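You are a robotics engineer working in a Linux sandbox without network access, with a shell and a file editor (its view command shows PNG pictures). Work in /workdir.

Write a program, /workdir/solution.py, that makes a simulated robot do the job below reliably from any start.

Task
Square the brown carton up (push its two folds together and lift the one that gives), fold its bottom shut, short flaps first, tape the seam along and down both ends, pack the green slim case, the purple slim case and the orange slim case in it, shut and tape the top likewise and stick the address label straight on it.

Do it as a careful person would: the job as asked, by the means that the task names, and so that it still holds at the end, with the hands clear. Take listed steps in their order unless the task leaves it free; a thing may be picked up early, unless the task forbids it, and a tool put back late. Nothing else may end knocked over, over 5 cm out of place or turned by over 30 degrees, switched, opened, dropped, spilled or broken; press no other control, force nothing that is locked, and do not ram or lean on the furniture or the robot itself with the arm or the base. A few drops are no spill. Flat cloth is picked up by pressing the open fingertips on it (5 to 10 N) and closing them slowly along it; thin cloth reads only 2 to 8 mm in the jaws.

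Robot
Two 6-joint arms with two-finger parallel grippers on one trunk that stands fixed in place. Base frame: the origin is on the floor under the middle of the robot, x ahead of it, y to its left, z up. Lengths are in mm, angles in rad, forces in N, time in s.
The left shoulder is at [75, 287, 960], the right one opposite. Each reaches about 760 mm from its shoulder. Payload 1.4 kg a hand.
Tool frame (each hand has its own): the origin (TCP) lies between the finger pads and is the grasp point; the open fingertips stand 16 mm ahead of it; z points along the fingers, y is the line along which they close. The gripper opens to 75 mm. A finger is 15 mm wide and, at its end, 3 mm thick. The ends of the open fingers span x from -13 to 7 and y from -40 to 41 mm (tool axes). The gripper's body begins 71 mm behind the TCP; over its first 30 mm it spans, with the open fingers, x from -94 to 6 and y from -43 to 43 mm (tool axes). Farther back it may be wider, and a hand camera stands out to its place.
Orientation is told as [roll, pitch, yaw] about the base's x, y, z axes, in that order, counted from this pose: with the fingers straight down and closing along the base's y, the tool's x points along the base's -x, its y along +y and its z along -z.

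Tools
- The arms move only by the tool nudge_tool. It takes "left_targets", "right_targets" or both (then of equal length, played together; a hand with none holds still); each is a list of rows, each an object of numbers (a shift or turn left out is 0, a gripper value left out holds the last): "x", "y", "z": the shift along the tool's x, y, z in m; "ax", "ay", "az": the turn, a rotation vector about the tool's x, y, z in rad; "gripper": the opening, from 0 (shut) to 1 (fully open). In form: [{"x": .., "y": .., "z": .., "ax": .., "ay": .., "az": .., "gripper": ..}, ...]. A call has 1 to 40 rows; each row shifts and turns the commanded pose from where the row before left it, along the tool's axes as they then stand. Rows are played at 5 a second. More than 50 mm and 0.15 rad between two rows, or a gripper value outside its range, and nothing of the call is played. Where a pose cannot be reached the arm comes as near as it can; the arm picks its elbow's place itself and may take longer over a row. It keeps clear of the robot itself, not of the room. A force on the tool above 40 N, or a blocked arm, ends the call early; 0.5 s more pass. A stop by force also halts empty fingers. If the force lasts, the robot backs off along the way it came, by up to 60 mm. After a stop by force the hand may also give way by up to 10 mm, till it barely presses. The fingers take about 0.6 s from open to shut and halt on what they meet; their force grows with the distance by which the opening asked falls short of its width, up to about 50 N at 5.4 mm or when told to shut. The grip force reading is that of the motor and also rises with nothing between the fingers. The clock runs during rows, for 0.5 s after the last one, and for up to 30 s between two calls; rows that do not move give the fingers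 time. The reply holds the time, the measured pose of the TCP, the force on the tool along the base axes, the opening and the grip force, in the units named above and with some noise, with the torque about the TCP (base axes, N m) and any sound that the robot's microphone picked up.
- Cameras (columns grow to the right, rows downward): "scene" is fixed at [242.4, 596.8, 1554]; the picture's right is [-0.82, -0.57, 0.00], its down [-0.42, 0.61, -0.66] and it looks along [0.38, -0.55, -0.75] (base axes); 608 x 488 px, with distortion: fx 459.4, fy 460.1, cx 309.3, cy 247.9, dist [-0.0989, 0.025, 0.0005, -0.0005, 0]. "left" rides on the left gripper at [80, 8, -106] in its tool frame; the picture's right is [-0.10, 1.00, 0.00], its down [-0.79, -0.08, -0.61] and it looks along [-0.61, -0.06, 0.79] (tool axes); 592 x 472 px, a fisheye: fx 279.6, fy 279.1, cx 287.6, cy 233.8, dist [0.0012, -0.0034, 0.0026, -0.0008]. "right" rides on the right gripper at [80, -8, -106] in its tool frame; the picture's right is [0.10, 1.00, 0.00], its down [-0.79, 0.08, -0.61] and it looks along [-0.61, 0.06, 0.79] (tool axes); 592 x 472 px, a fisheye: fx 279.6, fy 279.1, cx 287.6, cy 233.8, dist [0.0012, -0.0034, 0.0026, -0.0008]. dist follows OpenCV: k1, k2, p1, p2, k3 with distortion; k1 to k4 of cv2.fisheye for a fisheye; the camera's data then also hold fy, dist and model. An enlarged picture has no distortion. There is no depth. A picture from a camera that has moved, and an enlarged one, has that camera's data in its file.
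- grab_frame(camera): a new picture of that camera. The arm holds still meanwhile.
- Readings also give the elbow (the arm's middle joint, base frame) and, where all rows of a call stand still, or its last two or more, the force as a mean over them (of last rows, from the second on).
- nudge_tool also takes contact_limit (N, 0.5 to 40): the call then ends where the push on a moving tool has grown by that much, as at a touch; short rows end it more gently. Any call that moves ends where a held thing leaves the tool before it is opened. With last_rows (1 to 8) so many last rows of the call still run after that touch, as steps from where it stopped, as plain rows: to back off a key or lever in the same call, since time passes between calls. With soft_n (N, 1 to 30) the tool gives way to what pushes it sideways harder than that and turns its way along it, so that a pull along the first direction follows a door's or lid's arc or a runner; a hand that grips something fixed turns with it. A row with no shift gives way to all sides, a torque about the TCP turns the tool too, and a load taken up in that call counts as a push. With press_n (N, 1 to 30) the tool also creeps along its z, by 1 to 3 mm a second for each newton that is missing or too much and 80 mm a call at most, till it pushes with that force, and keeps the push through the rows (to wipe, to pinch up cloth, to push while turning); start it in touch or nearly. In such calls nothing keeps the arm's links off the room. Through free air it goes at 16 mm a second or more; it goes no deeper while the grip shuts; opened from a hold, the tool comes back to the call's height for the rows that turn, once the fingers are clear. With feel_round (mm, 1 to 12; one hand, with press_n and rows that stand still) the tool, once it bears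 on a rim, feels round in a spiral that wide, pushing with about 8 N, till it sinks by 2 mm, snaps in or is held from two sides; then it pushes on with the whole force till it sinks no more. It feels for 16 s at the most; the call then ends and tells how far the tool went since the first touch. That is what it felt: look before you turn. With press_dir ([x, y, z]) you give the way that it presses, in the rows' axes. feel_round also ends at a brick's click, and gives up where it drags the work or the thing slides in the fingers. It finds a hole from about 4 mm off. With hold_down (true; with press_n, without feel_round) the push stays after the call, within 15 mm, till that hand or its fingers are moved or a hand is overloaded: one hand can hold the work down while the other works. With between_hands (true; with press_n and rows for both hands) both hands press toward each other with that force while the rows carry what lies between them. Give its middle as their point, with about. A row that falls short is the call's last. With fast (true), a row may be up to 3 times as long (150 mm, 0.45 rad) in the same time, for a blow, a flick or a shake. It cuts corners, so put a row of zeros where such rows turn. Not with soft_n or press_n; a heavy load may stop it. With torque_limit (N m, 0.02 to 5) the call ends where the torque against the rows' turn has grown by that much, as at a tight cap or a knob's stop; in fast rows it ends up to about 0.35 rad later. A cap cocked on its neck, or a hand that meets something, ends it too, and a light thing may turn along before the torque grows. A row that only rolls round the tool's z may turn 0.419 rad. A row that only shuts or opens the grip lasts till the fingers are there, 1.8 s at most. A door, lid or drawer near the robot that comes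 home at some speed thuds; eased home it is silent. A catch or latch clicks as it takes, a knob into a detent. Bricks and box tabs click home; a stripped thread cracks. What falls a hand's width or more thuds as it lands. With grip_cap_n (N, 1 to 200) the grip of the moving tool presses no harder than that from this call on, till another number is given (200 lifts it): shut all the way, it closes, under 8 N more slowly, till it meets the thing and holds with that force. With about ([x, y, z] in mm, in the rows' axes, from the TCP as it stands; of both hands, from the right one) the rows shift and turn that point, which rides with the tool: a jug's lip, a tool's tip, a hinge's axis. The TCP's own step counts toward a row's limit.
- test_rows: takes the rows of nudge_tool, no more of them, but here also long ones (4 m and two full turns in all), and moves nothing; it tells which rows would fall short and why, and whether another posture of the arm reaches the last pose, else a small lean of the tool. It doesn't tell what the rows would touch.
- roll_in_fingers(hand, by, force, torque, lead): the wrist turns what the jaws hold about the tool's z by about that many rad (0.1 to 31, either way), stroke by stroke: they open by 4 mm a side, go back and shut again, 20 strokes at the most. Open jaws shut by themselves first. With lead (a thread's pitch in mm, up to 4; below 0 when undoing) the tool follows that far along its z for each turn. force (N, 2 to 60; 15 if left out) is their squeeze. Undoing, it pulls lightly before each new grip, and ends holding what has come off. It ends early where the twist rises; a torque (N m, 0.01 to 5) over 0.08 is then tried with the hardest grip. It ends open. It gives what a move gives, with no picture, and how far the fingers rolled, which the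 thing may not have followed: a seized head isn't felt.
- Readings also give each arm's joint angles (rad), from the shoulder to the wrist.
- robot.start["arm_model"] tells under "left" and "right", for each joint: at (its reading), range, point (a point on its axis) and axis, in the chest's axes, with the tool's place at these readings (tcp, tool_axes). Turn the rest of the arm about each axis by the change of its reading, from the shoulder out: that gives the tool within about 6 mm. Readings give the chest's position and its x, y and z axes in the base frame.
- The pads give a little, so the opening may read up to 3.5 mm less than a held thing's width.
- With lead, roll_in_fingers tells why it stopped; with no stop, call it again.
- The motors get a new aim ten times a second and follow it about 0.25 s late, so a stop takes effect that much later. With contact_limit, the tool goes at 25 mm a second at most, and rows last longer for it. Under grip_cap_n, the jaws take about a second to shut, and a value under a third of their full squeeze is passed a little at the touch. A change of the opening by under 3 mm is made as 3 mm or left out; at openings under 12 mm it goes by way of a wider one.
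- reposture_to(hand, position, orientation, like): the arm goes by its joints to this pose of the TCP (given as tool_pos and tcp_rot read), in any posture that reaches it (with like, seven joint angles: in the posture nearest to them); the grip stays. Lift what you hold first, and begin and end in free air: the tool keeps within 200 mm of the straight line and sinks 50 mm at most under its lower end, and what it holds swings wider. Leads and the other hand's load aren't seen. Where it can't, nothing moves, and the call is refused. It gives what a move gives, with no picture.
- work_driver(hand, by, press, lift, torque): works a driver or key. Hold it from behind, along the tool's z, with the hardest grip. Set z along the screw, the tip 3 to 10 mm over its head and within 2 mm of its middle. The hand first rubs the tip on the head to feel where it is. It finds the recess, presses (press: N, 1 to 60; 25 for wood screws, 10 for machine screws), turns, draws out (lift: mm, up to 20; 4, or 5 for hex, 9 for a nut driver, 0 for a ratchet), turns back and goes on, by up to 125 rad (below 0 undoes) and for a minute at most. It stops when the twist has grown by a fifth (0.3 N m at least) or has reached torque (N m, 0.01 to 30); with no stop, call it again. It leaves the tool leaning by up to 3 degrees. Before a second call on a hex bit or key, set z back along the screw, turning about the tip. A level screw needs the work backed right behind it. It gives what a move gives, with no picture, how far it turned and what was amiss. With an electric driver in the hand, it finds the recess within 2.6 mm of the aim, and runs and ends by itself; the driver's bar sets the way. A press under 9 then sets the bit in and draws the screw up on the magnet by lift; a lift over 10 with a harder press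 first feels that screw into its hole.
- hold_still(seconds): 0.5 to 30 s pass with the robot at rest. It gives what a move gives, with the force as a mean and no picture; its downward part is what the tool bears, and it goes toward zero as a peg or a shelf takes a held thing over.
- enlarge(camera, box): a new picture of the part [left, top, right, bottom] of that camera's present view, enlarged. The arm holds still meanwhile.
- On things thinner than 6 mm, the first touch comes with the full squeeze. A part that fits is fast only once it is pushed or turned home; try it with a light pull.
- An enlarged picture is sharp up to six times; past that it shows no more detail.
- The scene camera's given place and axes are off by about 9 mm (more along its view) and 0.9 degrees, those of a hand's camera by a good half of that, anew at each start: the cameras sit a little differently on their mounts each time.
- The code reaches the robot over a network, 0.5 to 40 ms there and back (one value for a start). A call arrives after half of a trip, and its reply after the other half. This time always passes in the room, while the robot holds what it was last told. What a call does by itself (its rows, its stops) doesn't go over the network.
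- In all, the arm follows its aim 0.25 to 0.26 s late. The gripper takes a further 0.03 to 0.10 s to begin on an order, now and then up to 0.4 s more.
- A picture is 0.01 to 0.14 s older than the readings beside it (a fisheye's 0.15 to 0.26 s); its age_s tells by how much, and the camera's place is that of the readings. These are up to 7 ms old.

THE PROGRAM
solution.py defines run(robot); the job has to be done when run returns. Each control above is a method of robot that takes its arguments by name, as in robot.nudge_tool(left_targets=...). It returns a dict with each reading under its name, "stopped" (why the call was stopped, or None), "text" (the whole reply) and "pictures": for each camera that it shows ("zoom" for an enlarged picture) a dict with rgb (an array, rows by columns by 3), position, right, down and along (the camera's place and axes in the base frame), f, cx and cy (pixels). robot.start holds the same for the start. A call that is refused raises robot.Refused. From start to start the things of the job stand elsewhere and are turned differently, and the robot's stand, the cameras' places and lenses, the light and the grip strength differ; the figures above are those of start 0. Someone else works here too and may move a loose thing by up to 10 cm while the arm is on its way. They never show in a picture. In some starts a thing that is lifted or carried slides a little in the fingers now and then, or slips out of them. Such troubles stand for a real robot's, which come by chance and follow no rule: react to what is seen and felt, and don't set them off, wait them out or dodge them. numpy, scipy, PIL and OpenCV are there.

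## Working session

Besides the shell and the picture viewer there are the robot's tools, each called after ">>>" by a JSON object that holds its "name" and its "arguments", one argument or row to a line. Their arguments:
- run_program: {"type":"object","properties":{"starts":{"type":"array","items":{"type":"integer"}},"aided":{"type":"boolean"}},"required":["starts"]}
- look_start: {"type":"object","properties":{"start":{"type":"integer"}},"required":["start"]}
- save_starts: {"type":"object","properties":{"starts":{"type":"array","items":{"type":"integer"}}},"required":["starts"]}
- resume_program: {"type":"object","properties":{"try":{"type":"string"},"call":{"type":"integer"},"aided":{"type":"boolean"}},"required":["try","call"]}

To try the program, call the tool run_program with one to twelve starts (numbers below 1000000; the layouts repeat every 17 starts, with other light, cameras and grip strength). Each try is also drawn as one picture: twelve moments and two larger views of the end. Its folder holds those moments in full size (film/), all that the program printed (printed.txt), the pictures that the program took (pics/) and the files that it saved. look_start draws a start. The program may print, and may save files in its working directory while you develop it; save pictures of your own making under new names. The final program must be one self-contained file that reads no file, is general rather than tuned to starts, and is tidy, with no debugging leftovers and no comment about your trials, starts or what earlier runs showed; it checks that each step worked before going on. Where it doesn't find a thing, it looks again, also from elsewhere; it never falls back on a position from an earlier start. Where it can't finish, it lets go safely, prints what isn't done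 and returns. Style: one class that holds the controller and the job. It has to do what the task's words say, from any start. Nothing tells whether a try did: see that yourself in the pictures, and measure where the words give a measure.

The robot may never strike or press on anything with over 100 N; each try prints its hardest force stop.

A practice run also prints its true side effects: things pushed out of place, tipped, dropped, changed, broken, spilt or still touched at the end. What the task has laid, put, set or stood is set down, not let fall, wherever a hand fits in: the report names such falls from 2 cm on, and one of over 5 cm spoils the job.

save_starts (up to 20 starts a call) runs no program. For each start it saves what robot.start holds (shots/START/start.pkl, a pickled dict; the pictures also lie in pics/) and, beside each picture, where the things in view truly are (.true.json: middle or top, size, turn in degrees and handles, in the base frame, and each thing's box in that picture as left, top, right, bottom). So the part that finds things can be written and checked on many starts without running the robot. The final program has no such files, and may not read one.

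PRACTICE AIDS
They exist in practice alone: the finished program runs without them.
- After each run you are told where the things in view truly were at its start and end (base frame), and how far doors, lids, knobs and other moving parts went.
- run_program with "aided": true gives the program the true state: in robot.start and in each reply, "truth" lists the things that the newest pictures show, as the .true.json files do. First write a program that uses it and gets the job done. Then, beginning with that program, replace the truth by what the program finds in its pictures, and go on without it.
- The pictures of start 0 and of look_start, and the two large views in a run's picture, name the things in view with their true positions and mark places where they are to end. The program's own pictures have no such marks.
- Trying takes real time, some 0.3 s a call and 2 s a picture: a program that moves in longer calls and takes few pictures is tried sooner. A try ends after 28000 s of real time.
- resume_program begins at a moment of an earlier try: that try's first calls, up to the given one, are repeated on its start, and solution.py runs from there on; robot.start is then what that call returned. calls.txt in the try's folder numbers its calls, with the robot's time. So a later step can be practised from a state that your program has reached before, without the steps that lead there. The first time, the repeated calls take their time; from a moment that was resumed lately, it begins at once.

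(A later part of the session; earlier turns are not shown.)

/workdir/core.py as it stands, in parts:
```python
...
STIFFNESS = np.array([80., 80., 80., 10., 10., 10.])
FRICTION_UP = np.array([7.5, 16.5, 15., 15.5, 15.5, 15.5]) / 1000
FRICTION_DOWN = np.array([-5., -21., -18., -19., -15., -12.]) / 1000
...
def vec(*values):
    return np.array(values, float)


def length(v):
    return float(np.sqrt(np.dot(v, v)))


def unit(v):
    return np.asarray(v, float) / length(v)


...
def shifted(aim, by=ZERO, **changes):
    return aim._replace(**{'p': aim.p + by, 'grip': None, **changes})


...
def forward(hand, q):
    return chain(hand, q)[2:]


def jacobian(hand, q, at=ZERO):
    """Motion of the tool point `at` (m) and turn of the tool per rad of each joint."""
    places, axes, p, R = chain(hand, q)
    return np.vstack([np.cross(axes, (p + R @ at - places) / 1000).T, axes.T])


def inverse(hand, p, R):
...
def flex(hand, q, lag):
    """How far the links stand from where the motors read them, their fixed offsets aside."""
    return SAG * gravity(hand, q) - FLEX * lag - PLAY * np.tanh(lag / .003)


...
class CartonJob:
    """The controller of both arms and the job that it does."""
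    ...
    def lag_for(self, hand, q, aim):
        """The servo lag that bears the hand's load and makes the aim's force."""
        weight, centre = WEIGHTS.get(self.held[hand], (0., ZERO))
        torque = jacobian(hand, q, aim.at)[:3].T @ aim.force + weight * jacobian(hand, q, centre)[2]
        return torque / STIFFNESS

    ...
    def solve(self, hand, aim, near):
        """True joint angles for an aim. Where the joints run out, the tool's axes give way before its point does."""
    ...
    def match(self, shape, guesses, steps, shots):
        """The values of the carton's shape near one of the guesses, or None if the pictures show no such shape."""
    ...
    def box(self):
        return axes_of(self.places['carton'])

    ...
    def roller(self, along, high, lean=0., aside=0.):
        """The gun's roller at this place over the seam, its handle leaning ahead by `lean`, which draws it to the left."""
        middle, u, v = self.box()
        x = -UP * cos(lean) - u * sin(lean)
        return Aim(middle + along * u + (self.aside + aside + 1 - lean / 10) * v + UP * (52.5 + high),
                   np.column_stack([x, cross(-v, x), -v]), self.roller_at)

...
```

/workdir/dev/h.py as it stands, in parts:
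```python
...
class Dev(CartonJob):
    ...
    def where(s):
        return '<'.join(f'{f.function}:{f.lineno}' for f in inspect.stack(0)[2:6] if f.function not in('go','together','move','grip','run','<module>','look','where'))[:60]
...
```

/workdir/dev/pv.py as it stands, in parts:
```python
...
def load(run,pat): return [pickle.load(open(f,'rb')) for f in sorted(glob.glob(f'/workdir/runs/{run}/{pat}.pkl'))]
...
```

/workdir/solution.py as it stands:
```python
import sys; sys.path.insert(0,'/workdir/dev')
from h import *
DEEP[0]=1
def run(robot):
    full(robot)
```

```bash
cd /workdir; python3 - <<'E'
import re,glob,numpy as np
rows=[]
for d in sorted(glob.glob('runs/11[0-3]*')+glob.glob('runs/10[7-9]*')):
    try: L=open(d+'/trace.txt').read().split('\n')
    except: continue
    for i,l in enumerate(L):
        m=re.match(r'\s+lag (\d+) (\d+) \[(.*?)\] (\d+) ([\d.]+) F \[(.*?)\] ([\d.]+) .*?(STOP)?$',l)
        if m:
            w=next((x for x in L[i+1:i+4] if x.startswith('#')),'')
            rows.append((d[5:],int(m[1]),int(m[2]),eval('['+m[3]+']'),int(m[4]),float(m[5]),eval('['+m[6]+']'),float(m[7]),bool(m[8]),w.split()[2][:22] if w else ''))
print(len(rows))
P=[r for r in rows if not r[8] and r[2]>0]
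for lo in range(0,14):
    b=sorted([r for r in P if lo<=r[7]<lo+1],key=lambda r:-r[4])
    print(lo,len(b),[(r[4],r[5],r[0][-2:],r[9][:9]) for r in b[:5]])
for r in rows:
    if r[8]: print(r)
print()
for r in rows:
    if r[9].startswith('tape_near_end') and r[2] in(10,11,12): print(r[:8])
E
```

```text
1246
0 0 []
1 14 [(42, 0.15, '50', 'tr:16<ex:'), (40, 0.15, '50', 'tr:16<ex:'), (39, 0.15, '50', 'tr:16<ex:'), (39, 0.17, '39', 'roll:1353'), (33, 0.16, '44', 'roll:1353')]
2 24 [(46, 0.37, '43', 'roll:1353'), (41, 0.15, '50', 'tr:16<ex:'), (40, 0.15, '50', 'tr:16<ex:'), (28, 0.12, '39', 'roll:1353'), (17, 0.03, '50', 'tape_far_')]
3 37 [(51, 0.18, '50', 'tr:16<ex:'), (48, 0.17, '50', 'tr:16<ex:'), (48, 0.17, '50', 'tr:16<ex:'), (46, 0.17, '50', 'tr:16<ex:'), (45, 0.17, '50', 'tr:16<ex:')]
4 57 [(63, 0.26, '41', 'roll:1353'), (59, 0.24, '43', 'roll:1353'), (59, 0.24, '44', 'roll:1353'), (58, 0.24, '41', 'roll:1353'), (55, 0.18, '36', 'tape_near')]
5 87 [(67, 0.28, '43', 'roll:1353'), (67, 0.27, '50', 'roll:1353'), (62, 0.25, '44', 'roll:1353'), (60, 0.24, '50', 'touch:763'), (59, 0.21, '50', 'roll:1353')]
6 154 [(80, 0.32, '44', 'roll:1353'), (71, 0.28, '50', 'roll:1353'), (69, 0.27, '50', 'roll:1353'), (68, 0.27, '50', 'roll:1335'), (66, 0.26, '34', 'roll:1353')]
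7 174 [(71, 0.28, '34', 'roll:1353'), (67, 0.27, '43', 'roll:1353'), (66, 0.27, '49', 'roll:1353'), (63, 0.25, '50', 'touch:763'), (63, 0.23, '50', 'touch:763')]
8 216 [(71, 0.27, '34', 'roll:1353'), (66, 0.27, '44', 'roll:1353'), (65, 0.23, '34', 'touch:766'), (64, 0.22, '50', 'roll:1353'), (62, 0.23, '34', 'touch:766')]
9 119 [(72, 0.28, '50', 'roll:1353'), (72, 0.28, '50', 'roll:1353'), (71, 0.28, '44', 'roll:1353'), (69, 0.26, '50', 'roll:1335'), (68, 0.26, '50', 'roll:1335')]
10 54 [(78, 0.29, '50', 'roll:1353'), (62, 0.23, '40', 'roll:1353'), (60, 0.19, '34', 'roll:1353'), (59, 0.19, '40', 'roll:1353'), (56, 0.21, '44', 'touch:766')]
11 31 [(77, 0.3, '50', 'roll:1335'), (55, 0.33, '49', 'roll:1353'), (52, 0.36, '43', 'roll:1353'), (50, 0.33, '39', 'roll:1353'), (50, 0.38, '39', 'roll:1353')]
12 31 [(89, 0.36, '50', 'roll:1335'), (89, 0.36, '50', 'roll:1335'), (64, 0.3, '36', 'roll:1353'), (56, 0.32, '44', 'roll:1353'), (53, 0.38, '50', 'roll:1353')]
13 26 [(46, 0.06, '34', 'touch:761'), (46, 0.35, '39', 'roll:1353'), (46, 0.16, '50', 'roll:1353'), (44, 0.05, '34', 'touch:761'), (43, 0.17, '36', 'roll:1353')]
('107_start50', 317, 4, [30, 19, 91], 97, 0.4, [-1.0, -0.1, -1.4], 1.7, True, 'roll:1335<_ro:105<lay:')
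('110_start50', 323, 4, [30, 19, 87], 93, 0.4, [-0.7, 0.5, -1.5], 1.7, True, 'roll:1335<_ro:105<ex:2')
('110_start50', 347, 4, [25, 17, 92], 97, 0.37, [-0.7, -0.2, -2.5], 2.6, True, '')
('110_start50', 358, 4, [31, 22, 91], 99, 0.4, [-0.3, 0.5, -2.1], 2.2, True, '')
('110_start50', 366, 4, [39, 28, 101], 112, 0.46, [-0.9, -1.1, -2.1], 2.5, True, '')
('110_start50', 377, 4, [32, 20, 83], 91, 0.38, [0.5, -0.1, -1.8], 1.9, True, '')
('110_start50', 391, 4, [33, 23, 88], 97, 0.42, [-0.6, 0.6, -0.9], 1.2, True, 'roll:1335<_ro:105<ex:2')
('110_start50', 401, 4, [31, 24, 95], 103, 0.42, [-1.1, -1.0, -2.0], 2.5, True, '')
('110_start50', 414, 4, [35, 22, 89], 99, 0.42, [-0.4, -0.2, -1.8], 1.9, True, '')
('113_start46', 321, 11, [0, 3, 73], 73, 0.25, [0.0, 0.2, -2.7], 2.7, True, 'tape_near_end:1389<g:1')
('113_start46', 323, 6, [1, 0, 50], 50, 0.16, [0.1, -0.3, -1.8], 1.8, True, 'let_go:1798<g:143<atte')
('113_start46', 325, 6, [1, -2, 49], 49, 0.16, [-0.7, -0.7, -2.0], 2.2, True, 'let_go:1798<g:143<atte')
('113_start46', 327, 6, [1, -2, 54], 54, 0.18, [-1.2, 0.4, -2.4], 2.7, True, 'let_go:1798<g:143<atte')
('113_start46', 344, 18, [-4, -6, 49], 49, 0.16, [0.1, 1.5, -2.9], 3.3, True, 'search:864<find:887<sl')
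('113_start46', 346, 6, [0, -2, 48], 48, 0.15, [0.0, 0.3, -2.1], 2.1, True, 'let_go:1798<g:143<atte')
('113_start46', 348, 6, [2, -2, 53], 53, 0.18, [-0.6, -0.2, -1.9], 2.0, True, 'let_go:1798<g:143<atte')
('113_start46', 350, 6, [1, -3, 48], 48, 0.15, [-1.4, 0.7, -2.1], 2.6, True, 'let_go:1798<g:143<atte')
('113_start46', 367, 18, [-4, -5, 49], 49, 0.17, [0.6, 0.4, -1.8], 1.9, True, 'search:864<find:887<sl')
('113_start46', 455, 11, [0, 2, 73], 73, 0.25, [-0.9, -0.7, -1.8], 2.1, True, 'tape_near_end:1389<g:1')
('113_start46', 457, 6, [1, -2, 49], 49, 0.16, [-0.7, 0.6, -1.7], 1.9, True, 'let_go:1798<g:143<atte')
('113_start46', 459, 6, [1, -2, 57], 57, 0.19, [0.2, -0.6, -2.0], 2.1, True, 'let_go:1798<g:143<atte')

('107_start50', 310, 11, [0, -1, 54], 54, 0.17, [-0.1, -2.4, -5.5], 6.0)
('113_start34', 312, 11, [0, -1, 56], 56, 0.18, [0.3, -1.3, -7.1], 7.2)
('113_start34', 750, 11, [4, -6, 56], 56, 0.19, [-1.0, -1.5, -8.6], 8.8)
('113_start36', 301, 11, [4, -5, 53], 53, 0.18, [-0.3, 0.3, -6.6], 6.6)
('113_start36', 407, 11, [3, -6, 55], 55, 0.18, [0.8, -1.3, -4.4], 4.7)
('113_start39', 295, 11, [-1, 1, 57], 57, 0.18, [1.1, -1.6, -5.8], 6.1)
('113_start39', 843, 11, [1, -4, 47], 47, 0.16, [-0.4, -0.5, -7.4], 7.4)
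('113_start40', 310, 11, [0, -2, 55], 55, 0.18, [0.2, -1.2, -5.9], 6.0)
('113_start41', 354, 11, [1, 0, 54], 54, 0.18, [0.0, -2.0, -6.9], 7.2)
('113_start41', 795, 11, [1, -4, 38], 38, 0.14, [0.5, -2.7, -7.7], 8.2)
('113_start43', 340, 11, [-1, -4, 55], 56, 0.18, [-0.2, -1.9, -5.5], 5.8)
('113_start43', 893, 11, [0, -4, 42], 42, 0.15, [0.8, -2.4, -6.4], 6.9)
('113_start44', 299, 11, [1, -3, 54], 54, 0.17, [0.1, -2.1, -6.1], 6.5)
('113_start44', 849, 11, [0, -6, 39], 40, 0.14, [0.5, -3.1, -7.9], 8.5)
('113_start46', 321, 11, [0, 3, 73], 73, 0.25, [0.0, 0.2, -2.7], 2.7)
('113_start46', 455, 11, [0, 2, 73], 73, 0.25, [-0.9, -0.7, -1.8], 2.1)
('113_start49', 301, 11, [2, -3, 55], 55, 0.18, [-0.2, -1.5, -5.1], 5.3)
('113_start50', 315, 11, [-1, -1, 60], 60, 0.18, [0.3, -3.0, -5.7], 6.4)
('113_start50', 787, 11, [6, -7, 56], 57, 0.19, [-1.5, -0.7, -8.0], 8.2)
```

```bash
cd /workdir; cat runs/110_start50/solution.py; grep -h "lag" runs/110_start50/trace.txt | sed -n '1,200p' | awk '{print $2,$3,$4,$5,$6,$8,$9,$10,$11,$NF}' | awk 'NR>8' | head -50 | paste - - | cut -c1-150; ls runs/104* runs/105* -d; cat runs/105*/solution.py; cat runs/105*/log.txt | cut -c1-200 | head -30
```

```text
import sys; sys.path.insert(0,'/workdir/dev')
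from h import *
def run(robot):
    def ex(s):
        s.turn_gun(); s.find_carton(OPEN); s.bring(s.work); s.fold_short_flaps(); s.bring(s.work); s.fold_last_flap(); s.hold_seam(); s.fetch_gun()
        u=s.box()[1]; seat=s.aim['right']
        s.go('left', s.roller(-110, 70, aside=110), by_joints=True); s.check_gun()
        s.go('left', s.roller(-155, 40, aside=70), s.roller(-155, -20), s.roller(-150, -53)); s.ck()
        oc=s.call; opt={}
        def call(c,**k):
            t=s.reading['clock']; r=oc(c,**k,**(opt if c=='nudge_tool' else {}))
            if c=='nudge_tool' and s.verb:
                p,R=forward('left',s.sent['left']); q=s.motors('left'); p2,R2=forward('left',q)
                s.log('err',I(p-p2),'%.0f'%length(p-p2),'%.3f'%length(rotvec(R@R2.T)),I(s.reading['left_force']),'F%.1f'%length(vec(*s.reading['left_force'])),'rows',len(k.get('left_targets',[])),'dt%.1f'%(s.reading['clock']-t),'at',I(s.on_carton('left')),I(s.push('left')),'STOP' if r['stopped'] else '')
            return r
        s.call=call
        for k,f,dz in ((dict(soft_n=30),7,0),(dict(),4,0),(dict(),5.5,0),(dict(),7,0),(dict(),9,0),(dict(soft_n=30),7,0),(dict(torque_limit=5),7,0),(dict(),7,-3),(dict(),7,0)):
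            s.verb=0; s.log('>>>',k,f,dz)
            try:
                s.go('left',s.roller(-150,-53)); s.settle('left',within=2.5); s.touch({'left': s.roller(-132, -53)}, u, 3, 34)
                s.verb=1; opt.update(k)
                for h in (-53,-35,-16):
                    s.roll(s.roller(-125,h),-u,f)
                opt.clear(); s.verb=0
                s.roll(s.roller(-125,-16),-u,1)
                s.move(s.roller(-150,-16),s.braced())
            except RuntimeError as e:
                opt.clear(); s.verb=0; s.log(str(e)[:60]); s.regain_command('left'); s.go('right',shifted(seat,p=s.point('right',seat.at)))
                s.go('left',s.roller(-150,-30))
    go(robot,ex,('106_start50',148))
319 5 [-1,-2,48] 48 0.14 [-1.0, -2.1, -8.3] 8.6 10.8	320 3 [-1,0,49] 49 0.14 [-0.7, -1.6, -8.3] 8.5 12.2
321 3 [1,1,48] 48 0.14 [-0.7, -1.6, -7.8] 8.0 12.4	322 3 [13,7,57] 59 0.22 [0.2, -0.6, -7.1] 7.1 11.8
323 4 [30,19,87] 93 0.40 [-0.7, 0.5, -1.5] 1.7 STOP	325 0 [3,-1,18] 18 0.07 [0.4, -0.4, -1.2] 1.3 13.2
326 5 [1,0,54] 54 0.15 [1.0, 0.2, -7.8] 7.9 13.5	327 4 [2,0,53] 53 0.17 [2.0, -0.4, -6.9] 7.2 13.2
328 3 [3,0,48] 48 0.15 [2.1, -2.2, -8.2] 8.7 12.9	329 3 [-2,0,50] 50 0.15 [-0.4, -2.3, -7.1] 7.5 13.1
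330 3 [-2,0,49] 50 0.15 [-0.1, -3.1, -7.4] 8.0 13.9	331 3 [1,0,49] 49 0.15 [0.3, -1.3, -7.3] 7.4 13.6
332 5 [1,-1,49] 49 0.15 [-0.7, -0.6, -7.8] 7.9 12.1	333 3 [0,-1,48] 48 0.15 [-0.5, -1.8, -9.0] 9.2 12.9
334 3 [1,0,49] 49 0.16 [-1.5, -1.0, -8.2] 8.4 13.1	335 3 [13,7,62] 63 0.25 [-0.9, -0.5, -7.7] 7.8 12.8
336 3 [18,12,64] 68 0.27 [0.1, -1.7, -6.3] 6.5 13.9	337 4 [16,10,66] 69 0.26 [-1.7, -0.3, -8.9] 9.1 13.7
338 4 [15,13,65] 68 0.26 [-3.6, -2.9, -8.6] 9.8 13.9	339 4 [1,5,54] 54 0.17 [-1.4, -0.2, -7.7] 7.8 13.1
340 4 [-4,1,49] 49 0.14 [1.4, -0.5, -6.7] 6.9 11.4	341 4 [-1,-3,57] 57 0.18 [1.1, 1.1, -6.4] 6.6 10.9
342 3 [-1,-1,49] 49 0.15 [2.1, 0.5, -8.0] 8.3 10.3	343 5 [2,0,49] 49 0.14 [-0.8, -1.4, -7.5] 7.7 10.3
344 3 [2,1,51] 51 0.15 [-0.5, -1.9, -7.0] 7.3 10.8	345 3 [11,6,58] 60 0.21 [0.1, -0.6, -7.7] 7.7 10.8
346 4 [23,15,72] 77 0.30 [-5.1, -3.6, -9.2] 11.1 12.4	347 4 [25,17,92] 97 0.37 [-0.7, -0.2, -2.5] 2.6 STOP
349 0 [2,-1,18] 18 0.07 [0.4, 0.0, -1.4] 1.5 12.7	350 4 [-3,1,50] 50 0.15 [1.1, 0.0, -6.6] 6.7 13.2
351 4 [-2,0,52] 52 0.17 [0.2, -0.7, -5.6] 5.6 12.8	352 3 [-5,-2,43] 43 0.13 [2.0, -1.8, -6.6] 7.1 12.9
353 3 [-3,1,47] 47 0.14 [0.3, -1.8, -6.4] 6.7 12.9	354 5 [0,-1,49] 49 0.14 [-0.3, -0.9, -9.0] 9.0 12.9
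355 3 [1,-1,52] 52 0.15 [-0.5, -1.6, -7.6] 7.8 12.6	356 3 [11,4,60] 61 0.21 [0.3, -0.4, -6.7] 6.7 12.5
357 4 [29,19,82] 89 0.36 [-6.4, -4.9, -9.1] 12.2 12.5	358 4 [31,22,91] 99 0.40 [-0.3, 0.5, -2.1] 2.2 STOP
360 0 [2,-1,19] 20 0.08 [-0.3, 0.4, -2.0] 2.1 14.0	361 4 [-1,1,53] 53 0.15 [1.0, -0.7, -8.4] 8.5 13.6
362 4 [-1,1,56] 56 0.18 [1.7, -0.7, -6.6] 6.9 13.8	363 3 [-1,1,47] 47 0.14 [-0.8, -1.1, -7.0] 7.1 13.6
364 5 [1,0,49] 49 0.14 [0.2, -0.9, -8.3] 8.4 12.7	365 3 [8,3,56] 56 0.19 [1.9, -0.1, -7.5] 7.7 13.5
366 4 [39,28,101] 112 0.46 [-0.9, -1.1, -2.1] 2.5 STOP	368 0 [3,-1,19] 19 0.08 [0.3, 0.0, -2.3] 2.3 11.6
369 6 [-2,-1,52] 52 0.14 [1.7, 1.0, -8.0] 8.2 10.5	370 4 [-1,0,56] 56 0.17 [2.6, -0.2, -5.7] 6.3 11.7
371 3 [-2,0,48] 48 0.14 [0.7, -2.7, -7.0] 7.5 12.0	372 5 [1,0,48] 48 0.13 [-1.5, -1.7, -8.2] 8.5 10.8
runs/104_start12
runs/105_start12
import sys; sys.path.insert(0,'/workdir/dev')
from h import *
def run(robot):
    def ex(s):
        s.held['left']='tape gun'; s.roller_at=ROLLER+(-7,0,2.8); s.places['carton']=vec(391,50,876.5,21,0,90,90,90,85)
        s.places['carton'][2]=s.table+136.5
        s.regain_command('left'); s.stand_still()
        oc=s.call
        def call(c,**k):
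            r=oc(c,**k)
            if c=='nudge_tool':
                p,R=forward('left',s.sent['left']); q=s.motors('left'); p2,R2=forward('left',q)
                s.log('err',I(p-p2),'%.0f'%length(p-p2),'%.3f'%length(rotvec(R@R2.T)),I(1000*(s.sent['left']-q)),'F',s.reading['left_force'],'%.1f'%length(vec(*s.reading['left_force'])),s.reading['left_wrist_torque'],I(100*q),'STOP' if r['stopped'] else '')
            return r
        s.call=call
        def tr(*a,**k):
            try: s.go('left',*a,**k); return True
            except RuntimeError as e: return False
        for base in [(-160,40),(-190,60)]:
          for name,d in (('down',(0,-1,0)),('up',(0,1,0)),('left',(0,0,1)),('back',(-1,0,0))):
            s.log('AIM',base,name)
            tr(s.roller(base[0],base[1]-25),s.roller(*base))
            for i in range(1,6):
                if not tr(s.roller(base[0]+d[0]*i*2,base[1]+d[1]*i*2,0,d[2]*i*2)): break
        s.log('rest variants')
        for k in (dict(rest=0),dict(rest=4),dict(contact_limit=40),dict(step=5),dict(fast=True)):
            s.log(k); tr(s.roller(-160,15),s.roller(-160,40)); tr(s.roller(-160,0),**k)
    go(robot,ex,('103_start12',379))
AIM (-160, 40) down
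err [-2,4,30] 30 0.095 [6,-15,-24,-55,18,24] F [1.1, 2.6, -5.9] 6.5 [-0.11, -0.02, -0.08] [110,-66,236,-28,142,-4] 
  #382>> stopped in row 2 (left hand): the arm was blocked; the commanded pose is now the measured one
err [-3,6,41] 41 0.170 [8,-29,13,-155,20,17] F [1.0, 0.1, -1.3] 1.6 [-0.12, -0.08, 0.01] [110,-66,236,-23,142,-3] STOP
AIM (-160, 40) up
err [1,5,29] 29 0.074 [-8,-9,-45,-16,8,34] F [-1.1, 0.5, -7.1] 7.2 [-0.06, -0.22, -0.04] [110,-67,238,-32,143,-1] 
err [0,5,34] 34 0.084 [-8,-10,-53,-18,8,34] F [-0.4, 1.2, -9.0] 9.1 [-0.04, -0.18, -0.04] [110,-66,238,-31,143,-1] 
err [0,5,34] 34 0.084 [-8,-9,-55,-17,8,34] F [-0.5, 0.4, -8.6] 8.6 [-0.07, -0.18, -0.01] [110,-66,237,-31,143,-1] 
err [0,5,36] 36 0.086 [-7,-8,-59,-17,8,32] F [-1.4, 2.0, -9.4] 9.7 [0.0, -0.22, -0.01] [110,-66,237,-30,143,-1] 
err [0,5,35] 35 0.085 [-8,-7,-57,-19,8,32] F [0.2, 0.8, -9.5] 9.5 [-0.05, -0.17, -0.04] [110,-66,236,-29,143,-1] 
err [1,5,35] 36 0.085 [-8,-5,-59,-18,8,32] F [-0.8, 1.5, -8.9] 9.1 [-0.05, -0.23, -0.01] [110,-66,235,-28,143,-1] 
AIM (-160, 40) left
err [2,2,29] 29 0.063 [-8,5,-61,-4,6,29] F [-1.6, 2.5, -8.9] 9.4 [-0.05, -0.18, -0.03] [110,-68,240,-34,143,-1] 
  #390>> stopped in row 2 (left hand): the arm was blocked; the commanded pose is now the measured one
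err [-2,8,41] 41 0.131 [-15,-28,-25,-80,-17,22] F [0.1, 0.2, -2.1] 2.1 [-0.1, -0.05, -0.03] [111,-70,240,-25,143,0] STOP
AIM (-160, 40) back
err [-2,3,29] 29 0.070 [-7,-4,-48,-18,-18,5] F [-1.3, -0.4, -7.1] 7.2 [-0.09, -0.05, 0.04] [110,-67,238,-32,142,-2] 
  #392>> stopped in row 2 (left hand): the arm was blocked; the commanded pose is now the measured one
err [-5,6,49] 50 0.145 [14,-25,-47,-73,21,-2] F [0.6, 1.6, -1.7] 2.4 [-0.11, -0.07, -0.05] [111,-67,239,-26,143,-1] STOP
AIM (-190, 60) down
err [1,2,28] 28 0.077 [-12,6,-50,-23,-2,39] F [0.4, 2.8, -8.4] 8.9 [-0.11, -0.15, -0.03] [129,-68,230,-24,161,-2] 
  #394>> stopped in row 2 (left hand): the arm was blocked; the commanded pose is now the measured one
err [0,6,40] 41 0.152 [-10,-19,-11,-117,-1,31] F [0.4, -0.1, -1.3] 1.4 [-0.08, -0.05, -0.01] [129,-67,231,-19,161,-1] STOP
AIM (-190, 60) up
err [-1,3,30] 30 0.081 [-8,1,-47,-30,-9,32] F [-2.0, 1.9, -7.8] 8.3 [-0.06, -0.16, 0.06] [127,-67,230,-23,158,-1] 
err [-1,3,33] 33 0.088 [-10,1,-54,-30,-11,32] F [-1.2, 1.8, -8.4] 8.7 [-0.08, -0.15, 0.1] [127,-67,230,-23,158,-1] 
err [-1,3,34] 34 0.088 [-8,2,-57,-28,-11,32] F [-2.6, 2.0, -9.1] 9.7 [-0.08, -0.18, 0.02] [127,-67,229,-22,158,-1] 
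err [-1,3,34] 34 0.089 [-8,1,-55,-30,-9,32] F [-1.5, 3.1, -8.6] 9.3 [-0.03, -0.16, 0.04] [127,-67,228,-21,158,-1] 
err [-1,3,34] 34 0.089 [-8,1,-56,-28,-9,32] F [-1.4, 1.5, -9.3] 9.5 [-0.06, -0.18, 0.07] [127,-66,227,-21,158,-1] 
err [-1,3,34] 34 0.090 [-8,2,-55,-32,-9,32] F [-1.7, 1.9, -9.1] 9.5 [-0.08, -0.18, 0.05] [127,-66,226,-20,158,-1] 
```

```bash
cd /workdir; grep -A40 "rest variants" runs/105*/log.txt | grep -v "#[0-9]*>>" | cut -c1-130 | head -30; cat runs/109*/solution.py | sed -n 8,40p; grep -v "#[0-9]*>>" runs/109*/log.txt | cut -c1-120 | head -40; grep -c . runs/113_start46/calls.txt; sed -n 318,322p runs/113_start46/calls.txt | cut -c1-200
```

```text
rest variants
{'rest': 0}
err [-3,2,26] 26 0.058 [-5,-2,-48,-7,-18,19] F [-1.0, 1.9, -7.0] 7.3 [0.01, -0.13, 0.05] [110,-67,238,-33,142,0] 
err [-2,5,37] 37 0.137 [-8,-22,-6,-109,-12,6] F [-0.1, -0.2, -1.3] 1.3 [-0.14, -0.08, 0.02] [110,-68,253,-42,142,2] STOP
{'rest': 4}
err [3,2,31] 31 0.085 [-5,3,-43,-44,15,6] F [-0.4, 2.8, -7.4] 7.9 [-0.11, -0.09, -0.08] [110,-68,238,-30,142,-2] 
err [3,4,44] 45 0.166 [-8,-10,-13,-142,11,3] F [0.0, 0.0, -2.0] 2.0 [-0.07, -0.11, -0.03] [110,-69,254,-39,143,-1] STOP
{'contact_limit': 40}
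err [-3,1,27] 27 0.071 [-7,-1,-41,-27,-18,32] F [0.1, 0.4, -7.2] 7.2 [-0.05, -0.18, 0.09] [110,-68,238,-31,142,-1] 
err [-1,2,34] 35 0.132 [-5,-8,-6,-119,-5,20] F [-1.0, 0.8, -0.6] 1.4 [-0.09, -0.06, 0.02] [110,-69,253,-41,141,0] STOP
{'step': 5}
err [-1,1,27] 27 0.063 [8,1,-48,-16,17,5] F [1.5, 0.8, -7.2] 7.4 [-0.09, -0.06, -0.05] [110,-68,238,-32,142,-2] 
err [-1,2,32] 32 0.125 [8,-7,-6,-111,13,-2] F [-0.4, -0.4, -2.0] 2.1 [-0.1, -0.07, 0.01] [110,-69,253,-42,143,-1] STOP
{'fast': True}
err [-3,2,30] 30 0.074 [-8,-1,-50,-21,-19,34] F [0.2, 0.3, -7.4] 7.4 [-0.04, -0.18, 0.08] [110,-68,238,-32,142,-1] 
err [-2,2,32] 32 0.120 [-8,-6,-10,-105,-18,22] F [-0.4, 0.2, -2.1] 2.1 [-0.07, -0.11, 0.02] [110,-69,254,-43,142,0] STOP
        def call(c,**k):
            t=s.reading['clock']; r=oc(c,**k)
            if c=='nudge_tool':
                p,R=forward('left',s.sent['left']); q=s.motors('left'); p2,R2=forward('left',q)
                s.log('err',I(p-p2),'%.0f'%length(p-p2),'%.3f'%length(rotvec(R@R2.T)),'F%.1f'%length(vec(*s.reading['left_force'])),'rows',len(k.get('left_targets',[])),'dt%.1f'%(s.reading['clock']-t),'miss',I(s.point('left')-s.aim['left'].p),'STOP' if r['stopped'] else '')
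            return r
        s.call=call
        def tr(*a,both=False,**k):
            try: s.move(a,shifted(s.aim['right']) if both else None,**k); return True
            except RuntimeError as e:
                s.log(e); s.regain_command('left'); return False
        for k in (dict(),dict(soft_n=30),dict(soft_n=30,both=True),dict(torque_limit=5),dict(soft_n=30,fast=False,rest=0),dict(contact_limit=40,last_rows=1),dict(grip_cap_n=200)):
            s.log('>>>',k)
            s.from_below=CartonJob.from_below; tr(s.roller(-160,40)); s.from_below=lambda a:[a]
            tr(s.roller(-160,15),**k) and tr(s.roller(-160,-10),**k) and tr(s.roller(-190,-10),**k) and tr(s.roller(-160,40),**k)
        del s.from_below
    go(robot,ex,('106_start50',148))
>>> {}
err [-3,-1,49] 49 0.154 F5.8 rows 6 dt1.7 miss [-3,9,-13] 
err [-4,4,48] 48 0.168 F3.5 rows 2 dt1.0 miss [-2,6,-7] 
err [-2,-1,42] 42 0.151 F1.9 rows 2 dt0.9 miss [-2,6,-13] 
err [-4,2,29] 30 0.108 F4.4 rows 3 dt1.1 miss [2,0,5] 
err [-2,1,43] 43 0.124 F8.3 rows 4 dt1.4 miss [-2,0,-6] 
>>> {'soft_n': 30}
err [-1,1,44] 44 0.131 F7.4 rows 3 dt1.1 miss [-3,2,-8] 
err [-3,5,44] 45 0.171 F3.5 rows 2 dt0.9 miss [-5,5,-4] 
err [0,-1,39] 39 0.150 F1.9 rows 2 dt1.0 miss [-6,6,-11] 
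err [-2,3,29] 30 0.114 F4.8 rows 3 dt1.1 miss [-1,0,4] 
err [-2,1,42] 42 0.122 F8.4 rows 4 dt1.3 miss [-2,-1,-6] 
>>> {'soft_n': 30, 'both': True}
err [-1,1,45] 45 0.133 F8.1 rows 3 dt1.2 miss [-4,2,-8] 
err [-2,4,45] 46 0.170 F3.9 rows 2 dt0.9 miss [-6,6,-5] 
err [0,-1,41] 41 0.151 F2.8 rows 2 dt0.9 miss [-6,6,-13] 
err [-1,3,30] 30 0.112 F4.1 rows 3 dt1.2 miss [-1,0,4] 
err [-1,1,43] 43 0.126 F8.2 rows 4 dt1.3 miss [-3,1,-6] 
>>> {'torque_limit': 5}
err [-1,1,44] 44 0.129 F7.8 rows 3 dt1.1 miss [-3,1,-7] 
err [-2,6,44] 44 0.168 F4.7 rows 2 dt1.1 miss [-5,4,-3] 
err [0,-1,40] 40 0.149 F2.8 rows 2 dt0.9 miss [-6,6,-12] 
err [-2,2,29] 29 0.110 F3.8 rows 3 dt1.1 miss [0,0,5] 
err [-3,1,44] 44 0.124 F9.6 rows 4 dt1.3 miss [-1,1,-8] 
>>> {'soft_n': 30, 'fast': False, 'rest': 0}
err [-2,1,46] 46 0.133 F7.6 rows 3 dt1.2 miss [-2,3,-9] 
err [-4,5,51] 51 0.184 F3.6 rows 1 dt0.7 miss [-5,7,-10] 
err [-1,-1,42] 42 0.160 F3.6 rows 1 dt0.7 miss [-6,8,-14] 
err [0,5,31] 31 0.117 F4.0 rows 2 dt1.0 miss [-3,-2,3] 
err [-5,1,39] 40 0.106 F8.7 rows 3 dt1.1 miss [4,-3,-2] 
>>> {'contact_limit': 40, 'last_rows': 1}
err [-3,1,46] 46 0.131 F8.8 rows 3 dt1.1 miss [-2,2,-9] 
err [-4,6,44] 44 0.159 F4.3 rows 2 dt1.6 miss [-3,2,-2] 
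err [-1,0,39] 39 0.136 F3.0 rows 2 dt2.3 miss [-3,2,-11] 
err [-3,3,34] 34 0.117 F5.6 rows 3 dt2.0 miss [-1,1,0] 
err [-2,1,45] 45 0.130 F8.3 rows 4 dt3.4 miss [-4,2,-9] 
>>> {'grip_cap_n': 200}
err [-2,1,47] 47 0.134 F10.0 rows 3 dt1.1 miss [-3,3,-10] 
err [-5,4,47] 48 0.171 F3.2 rows 2 dt1.0 miss [-2,6,-6] 
err [-1,-3,40] 40 0.147 F1.7 rows 2 dt0.9 miss [-4,8,-12] 
501
318 505.5 s nudge_tool
319 510.4 s nudge_tool
320 510.4 s grab_frame
321 513.8 s nudge_tool
322 515.3 s hold_still
```

```bash
cd /workdir; python3 - <<'E'
import sys,glob,pickle
sys.path.insert(0,'/workdir')
from core import *
import core; sys.modules['core_used']=core
np.set_printoptions(precision=1,suppress=True,linewidth=200)
q=vec(110,-66,250,-40,142,0)/100
for d in sorted(glob.glob('runs/113*')+glob.glob('runs/106*')+glob.glob('runs/103*')):
    f=sorted(glob.glob(d+'/ck*.pk'),key=lambda f:int(f.split('ck')[-1][:-3]))[0]
    e=pickle.load(open(f,'rb'))['errors']['left'][:6]
    t=open(d+'/trace.txt').read()
    print(d[5:],np.degrees(e),forward('left',q+e)[0]-forward('left',q)[0],t.count('was blocked;'))
E
grep -n "lag" runs/113_start46/trace.txt | sed -n '1,60p' | awk '{print $3,$4,$5,$6,$7,$9,$10,$11,$12,$NF}' | paste - - | cut -c1-150 | head -24
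```

```text
103_start11 [ 2.5 -0.3  0.1 -0.5  0.6 -3.6] [-10.3  -3.4   2.9] 0
103_start12 [-1.9  0.5 -0.   6.4  0.7  0.2] [ 12.    6.8 -29.5] 16
103_start14 [ 1.1 -0.5  0.2 -1.1  0.8  0.5] [-5.  -0.6  5.2] 0
103_start17 [ 0.8 -0.1  0.2  0.8  0.2 -2.5] [-2.8 -0.6 -4.1] 0
103_start18 [-0.8 -0.   0.5  2.3  1.1 -1.4] [  8.2   4.3 -13.7] 2
103_start19 [ 3.5 -0.8 -0.2 -4.1  1.6 -4.2] [-13.7  -3.2  24.1] 0
103_start6 [ 0.7 -0.1  0.4 -0.6 -0.5 -0.9] [-4.7 -1.6 -1.1] 0
103_start9 [ 0.9 -0.2  0.7  0.8 -1.  -3.2] [-5.9 -1.2 -7.9] 0
106_start35 [-0.8 -0.2  0.4  2.4  1.1 -1.3] [  7.9   4.7 -12.1] 0
106_start36 [ 3.4 -0.7  0.4 -4.7  1.6 -3.7] [-13.2  -3.4  20.7] 0
106_start37 [ 0.5 -0.1 -0.2  1.9 -0.3 -1.4] [-2.9 -0.4 -5.6] 0
106_start38 [ 0.9  0.  -0.3  0.6  2.7  1.4] [ 1.1 -0.1 -0.1] 0
106_start41 [ 0.6  0.3  0.4  1.1 -0.1  2.7] [-5.6 -2.5 -9.6] 0
106_start45 [ 2.6 -0.  -0.4 -0.1  0.7 -3.7] [-10.3  -4.5   4.3] 0
106_start46 [-2.   0.6  0.4  5.9  0.8  0.8] [ 12.1   6.7 -32. ] 0
106_start47 [-0.  -0.  -0.1  0.4  2.5 -0.4] [ 7.2  2.8 -0.7] 0
106_start48 [ 1.1 -0.  -0.3 -0.8  0.8  0.8] [-4.6 -2.1  6.4] 0
106_start50 [-3.   0.3 -0.   3.1 -1.3 -1. ] [ 13.8   6.7 -14.4] 10
113_start34 [ 0.9 -0.2  0.6  0.4  0.2 -2. ] [-3.7 -0.7 -5.9] 0
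113_start36 [ 3.7 -0.9  0.4 -4.7  1.7 -3.9] [-15.1  -3.4  21.7] 0
113_start39 [-0.3  0.1  0.1  3.5 -0.  -1.1] [  1.9   1.8 -16. ] 0
113_start40 [ 0.1  0.   0.6 -0.7 -0.7 -0.3] [-2.5 -0.9 -3.1] 0
113_start41 [ 0.5  0.3  0.8  0.9 -0.3  2.6] [ -5.2  -2.2 -11.9] 0
113_start43 [ 0.8 -0.2  0.7  0.7 -1.  -3.1] [-5.5 -1.1 -7.5] 0
113_start44 [ 1.1 -0.3 -0.4 -0.4 -1.  -3.4] [-6.9 -2.   6.7] 0
113_start46 [-1.4  0.5  0.2  5.9  0.9  0.6] [  9.2   5.4 -29.7] 24
113_start49 [ 0.   0.2 -0.4 -2.  -2.2 -5. ] [-2.2 -1.7 11.1] 0
113_start50 [-2.9  0.2  0.3  2.8 -1.3 -0.8] [ 13.    6.5 -15.7] 0
318 10 [5,13,26] 29 0.08 [-0.6, -0.7, -7.5] 7.6 10.7	319 22 [-8,1,33] 34 0.11 [0.8, 2.3, -7.1] 7.5 9.6
321 11 [0,3,73] 73 0.25 [0.0, 0.2, -2.7] 2.7 STOP	323 6 [1,0,50] 50 0.16 [0.1, -0.3, -1.8] 1.8 STOP
325 6 [1,-2,49] 49 0.16 [-0.7, -0.7, -2.0] 2.2 STOP	327 6 [1,-2,54] 54 0.18 [-1.2, 0.4, -2.4] 2.7 STOP
331 7 [0,-2,37] 37 0.09 [0.0, -1.1, -8.1] 8.2 10.8	332 24 [2,4,19] 19 0.07 [2.8, -1.4, -7.7] 8.3 4.4
336 10 [-1,0,-2] 2 0.05 [-5.5, 1.1, -6.9] 8.9 6.7	340 9 [-7,1,-4] 8 0.03 [3.4, -2.5, -0.8] 4.3 2.6
344 18 [-4,-6,49] 49 0.16 [0.1, 1.5, -2.9] 3.3 STOP	346 6 [0,-2,48] 48 0.15 [0.0, 0.3, -2.1] 2.1 STOP
348 6 [2,-2,53] 53 0.18 [-0.6, -0.2, -1.9] 2.0 STOP	350 6 [1,-3,48] 48 0.15 [-1.4, 0.7, -2.1] 2.6 STOP
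354 4 [-1,-1,34] 34 0.09 [-1.6, -1.1, -7.4] 7.7 0.4	355 24 [1,6,14] 15 0.06 [-0.5, -2.6, -7.9] 8.3 4.0
359 10 [-1,0,-1] 1 0.04 [-4.5, 2.3, -7.7] 9.2 6.0	363 9 [-7,2,-1] 7 0.02 [4.6, -1.4, -2.0] 5.2 2.4
367 18 [-4,-5,49] 49 0.17 [0.6, 0.4, -1.8] 1.9 STOP	369 7 [-1,-1,34] 34 0.09 [-0.7, -1.4, -6.1] 6.3 0.8
370 13 [4,-4,26] 26 0.06 [0.9, 2.0, -8.8] 9.1 1.2	371 0 [4,-3,26] 26 0.06 [0.4, 1.0, -9.4] 9.5 3.2
373 6 [-3,-6,19] 20 0.07 [-0.4, 1.0, -6.2] 6.3 0.6	375 17 [3,13,11] 18 0.07 [-5.8, -1.1, -6.3] 8.6 0.4
376 11 [-2,12,0] 12 0.07 [0.1, -1.1, -2.5] 2.7 0.6	452 10 [4,10,25] 27 0.07 [0.3, -0.2, -7.7] 7.7 11.8
453 22 [-8,1,35] 36 0.11 [-0.8, 1.1, -7.2] 7.3 11.4	455 11 [0,2,73] 73 0.25 [-0.9, -0.7, -1.8] 2.1 STOP
457 6 [1,-2,49] 49 0.16 [-0.7, 0.6, -1.7] 1.9 STOP	459 6 [1,-2,57] 57 0.19 [0.2, -0.6, -2.0] 2.1 STOP
461 6 [1,-2,33] 33 0.10 [-0.8, -2.9, -6.8] 7.4 1.1	462 14 [4,-6,27] 28 0.06 [-0.8, 2.2, -9.5] 9.8 1.0
463 0 [4,-6,26] 27 0.06 [0.9, 2.9, -9.3] 9.8 11.2	464 0 [4,-7,25] 26 0.06 [0.1, 2.1, -8.7] 9.0 4.3
466 7 [-1,-7,18] 20 0.05 [-1.0, -0.3, -6.7] 6.8 0.3	468 17 [3,13,11] 18 0.07 [-7.3, -1.0, -6.4] 9.8 1.5
469 11 [-2,11,1] 12 0.06 [0.6, -0.9, -1.6] 1.9 1.2	
```

```bash
cd /workdir
python3 - <<'E'
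import sys,glob,pickle,itertools
sys.path.insert(0,'/workdir')
from core import *
import core; sys.modules['core_used']=core
np.set_printoptions(precision=1,suppress=True,linewidth=200)
for f in sorted(glob.glob('runs/110*/ck*.pk'))+sorted(glob.glob('runs/113_start46/ck*.pk'))[:4]:
    d=pickle.load(open(f,'rb')); r=d['reading']
    for h in ('left',):
        q=np.delete(r[h+'_joint angles'],2); lag=d['sent'][h]-q; J=jacobian(h,q)
        w=-np.linalg.solve(J.T,STIFFNESS*lag)
        print(f[5:],(1000*lag).round(),w[:3],r[h+'_force'],w[3:].round(2).tolist(),r[h+'_wrist_torque'])
d=pickle.load(open(glob.glob('runs/110*/ck*.pk')[0],'rb'))
class R: start=d['reading']
s=CartonJob(R); s.__dict__.update({k:v for k,v in d.items()})
u=s.box()[1]
e=np.radians([-1.4,.5,.2,5.9,.9,.6])
for aim in (s.roller(-150,-53),shifted(s.roller(-125,-35),force=2*u),shifted(s.roller(-125,-35),force=7*u),s.roller(-90,22),s.roller(142,-36,52),shifted(s.roller(125,-36,52),force=-8*u)):
    q=inverse('left',aim.p-aim.R@aim.at,aim.R); J=jacobian('left',q); load=s.lag_for('left',q,aim); o=[]
    for pat in itertools.product((-1,0,1),repeat=6):
        pat=np.array(pat); lead=.7*np.where(pat>0,FRICTION_UP,FRICTION_DOWN)*abs(pat); lag=load+lead
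        m=q-e-flex('left',q,lag); t=forward('left',m+lag)[0]-forward('left',q)[0]
        F=np.linalg.solve(jacobian('left',m).T,STIFFNESS*lag)[:3]
        o.append((length(t)-3.4*length(F),length(t)-3.4*F@unit(t),length(t),length(F),tuple(pat.tolist())))
    f=lambda x:'%.0f %.0f lag%.0f F%.1f %s'%x
    P={x[4]:x for x in o}
    print(q.round(2).tolist()); print('  best|F|',f(min(o)),' bestFz',f(min(o,key=lambda x:x[1])),' zero',f(P[(0,)*6]),'\n  ',f(P[(0,1,-1,1,0,0)]),f(P[(0,-1,1,1,0,0)]),f(P[(0,1,1,1,0,0)]),f(P[(0,0,-1,1,0,0)]))
E
```

```text
110_start50/ck313.pk [   8.  -39.  -31. -106.   -1.   20.] [ 6.8 -3.4 -8.7] [-0.3, -2.7, -5.2] [-0.73, -0.3, -0.82] [0.1, -0.08, 0.04]
113_start46/ck139.pk [-2.  2.  0.  3.  2. -2.] [ 1.4 -1.2 -0.3] [0.8, 0.0, 0.9] [0.2, 0.03, 0.28] [-0.01, 0.01, 0.02]
113_start46/ck387.pk [-2.  2. -2.  7. -2. -3.] [ 2.  -1.6 -1.1] [0.6, 0.7, 1.1] [0.34, -0.06, 0.45] [-0.02, -0.01, -0.03]
113_start46/ck480.pk [ 0.  0. -2.  4.  0.  7.] [-0.1 -0.  -0.8] [-0.1, 0.3, 0.0] [0.13, -0.13, -0.02] [0.02, 0.04, 0.01]
113_start46/ck501.pk [2. 0. 0. 3. 2. 2.] [-1.2  0.6 -0.1] [1.4, -0.6, -0.1] [-0.04, -0.17, -0.15] [-0.01, -0.01, -0.01]
[0.83, -0.45, 2.66, -0.64, 1.24, 0.0]
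  best|F| 35 55 lag69 F9.8 (-1, -1, 1, 1, -1, 1)  bestFz 43 45 lag80 F11.0 (1, -1, -1, 1, 1, -1)  zero 59 59 lag71 F3.7 (0, 0, 0, 0, 0, 0) 
   39 51 lag70 F9.1 (0, 1, -1, 1, 0, 0) 36 54 lag69 F9.6 (0, -1, 1, 1, 0, 0) 51 60 lag59 F2.4 (0, 1, 1, 1, 0, 0) 48 49 lag74 F7.9 (0, 0, -1, 1, 0, 0)
[0.73, -0.44, 2.58, -0.57, 1.13, 0.0]
  best|F| 39 52 lag75 F10.5 (-1, 1, -1, 1, -1, 1)  bestFz 41 52 lag76 F10.2 (-1, 1, -1, 1, 1, 1)  zero 62 63 lag76 F4.2 (0, 0, 0, 0, 0, 0) 
   41 52 lag75 F10.0 (0, 1, -1, 1, 0, 0) 45 62 lag74 F8.3 (0, -1, 1, 1, 0, 0) 52 63 lag64 F3.5 (0, 1, 1, 1, 0, 0) 51 53 lag80 F8.4 (0, 0, -1, 1, 0, 0)
[0.73, -0.44, 2.58, -0.57, 1.13, 0.0]
  best|F| 53 69 lag101 F13.9 (-1, 1, -1, 1, -1, 1)  bestFz 53 69 lag101 F13.9 (-1, 1, -1, 1, -1, 1)  zero 77 83 lag102 F7.4 (0, 0, 0, 0, 0, 0) 
   57 71 lag101 F13.0 (0, 1, -1, 1, 0, 0) 70 83 lag99 F8.5 (0, -1, 1, 1, 0, 0) 64 81 lag90 F7.7 (0, 1, 1, 1, 0, 0) 68 73 lag105 F10.9 (0, 0, -1, 1, 0, 0)
[0.59, -0.42, 2.33, -0.34, 1.0, 0.0]
  best|F| 31 42 lag65 F10.0 (-1, 1, -1, 1, -1, 1)  bestFz 32 39 lag66 F10.1 (1, 1, -1, 1, 1, -1)  zero 54 54 lag66 F3.7 (0, 0, 0, 0, 0, 0) 
   32 41 lag65 F9.8 (0, 1, -1, 1, 0, 0) 39 57 lag65 F7.5 (0, -1, 1, 1, 0, 0) 48 53 lag54 F1.8 (0, 1, 1, 1, 0, 0) 42 44 lag70 F8.3 (0, 0, -1, 1, 0, 0)
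[-0.05, 1.19, 0.63, -0.25, 0.35, 0.91]
  best|F| -62 34 lag46 F31.7 (-1, 1, -1, 1, 0, -1)  bestFz -62 29 lag46 F31.7 (-1, 1, -1, 1, 1, -1)  zero 39 40 lag51 F3.7 (0, 0, 0, 0, 0, 0) 
   -60 38 lag47 F31.7 (0, 1, -1, 1, 0, 0) -39 35 lag55 F27.6 (0, -1, 1, 1, 0, 0) 18 34 lag40 F6.4 (0, 1, 1, 1, 0, 0) -23 40 lag54 F22.7 (0, 0, -1, 1, 0, 0)
[-0.04, 1.07, 0.87, -0.36, 0.36, 0.91]
  best|F| -20 2 lag70 F26.5 (-1, -1, 1, -1, 1, -1)  bestFz -20 2 lag70 F26.5 (-1, -1, 1, -1, 1, -1)  zero 40 41 lag69 F8.8 (0, 0, 0, 0, 0, 0) 
   22 81 lag67 F13.2 (0, 1, -1, 1, 0, 0) -13 5 lag73 F25.2 (0, -1, 1, 1, 0, 0) 26 31 lag66 F11.7 (0, 1, 1, 1, 0, 0) 40 68 lag71 F9.1 (0, 0, -1, 1, 0, 0)
```

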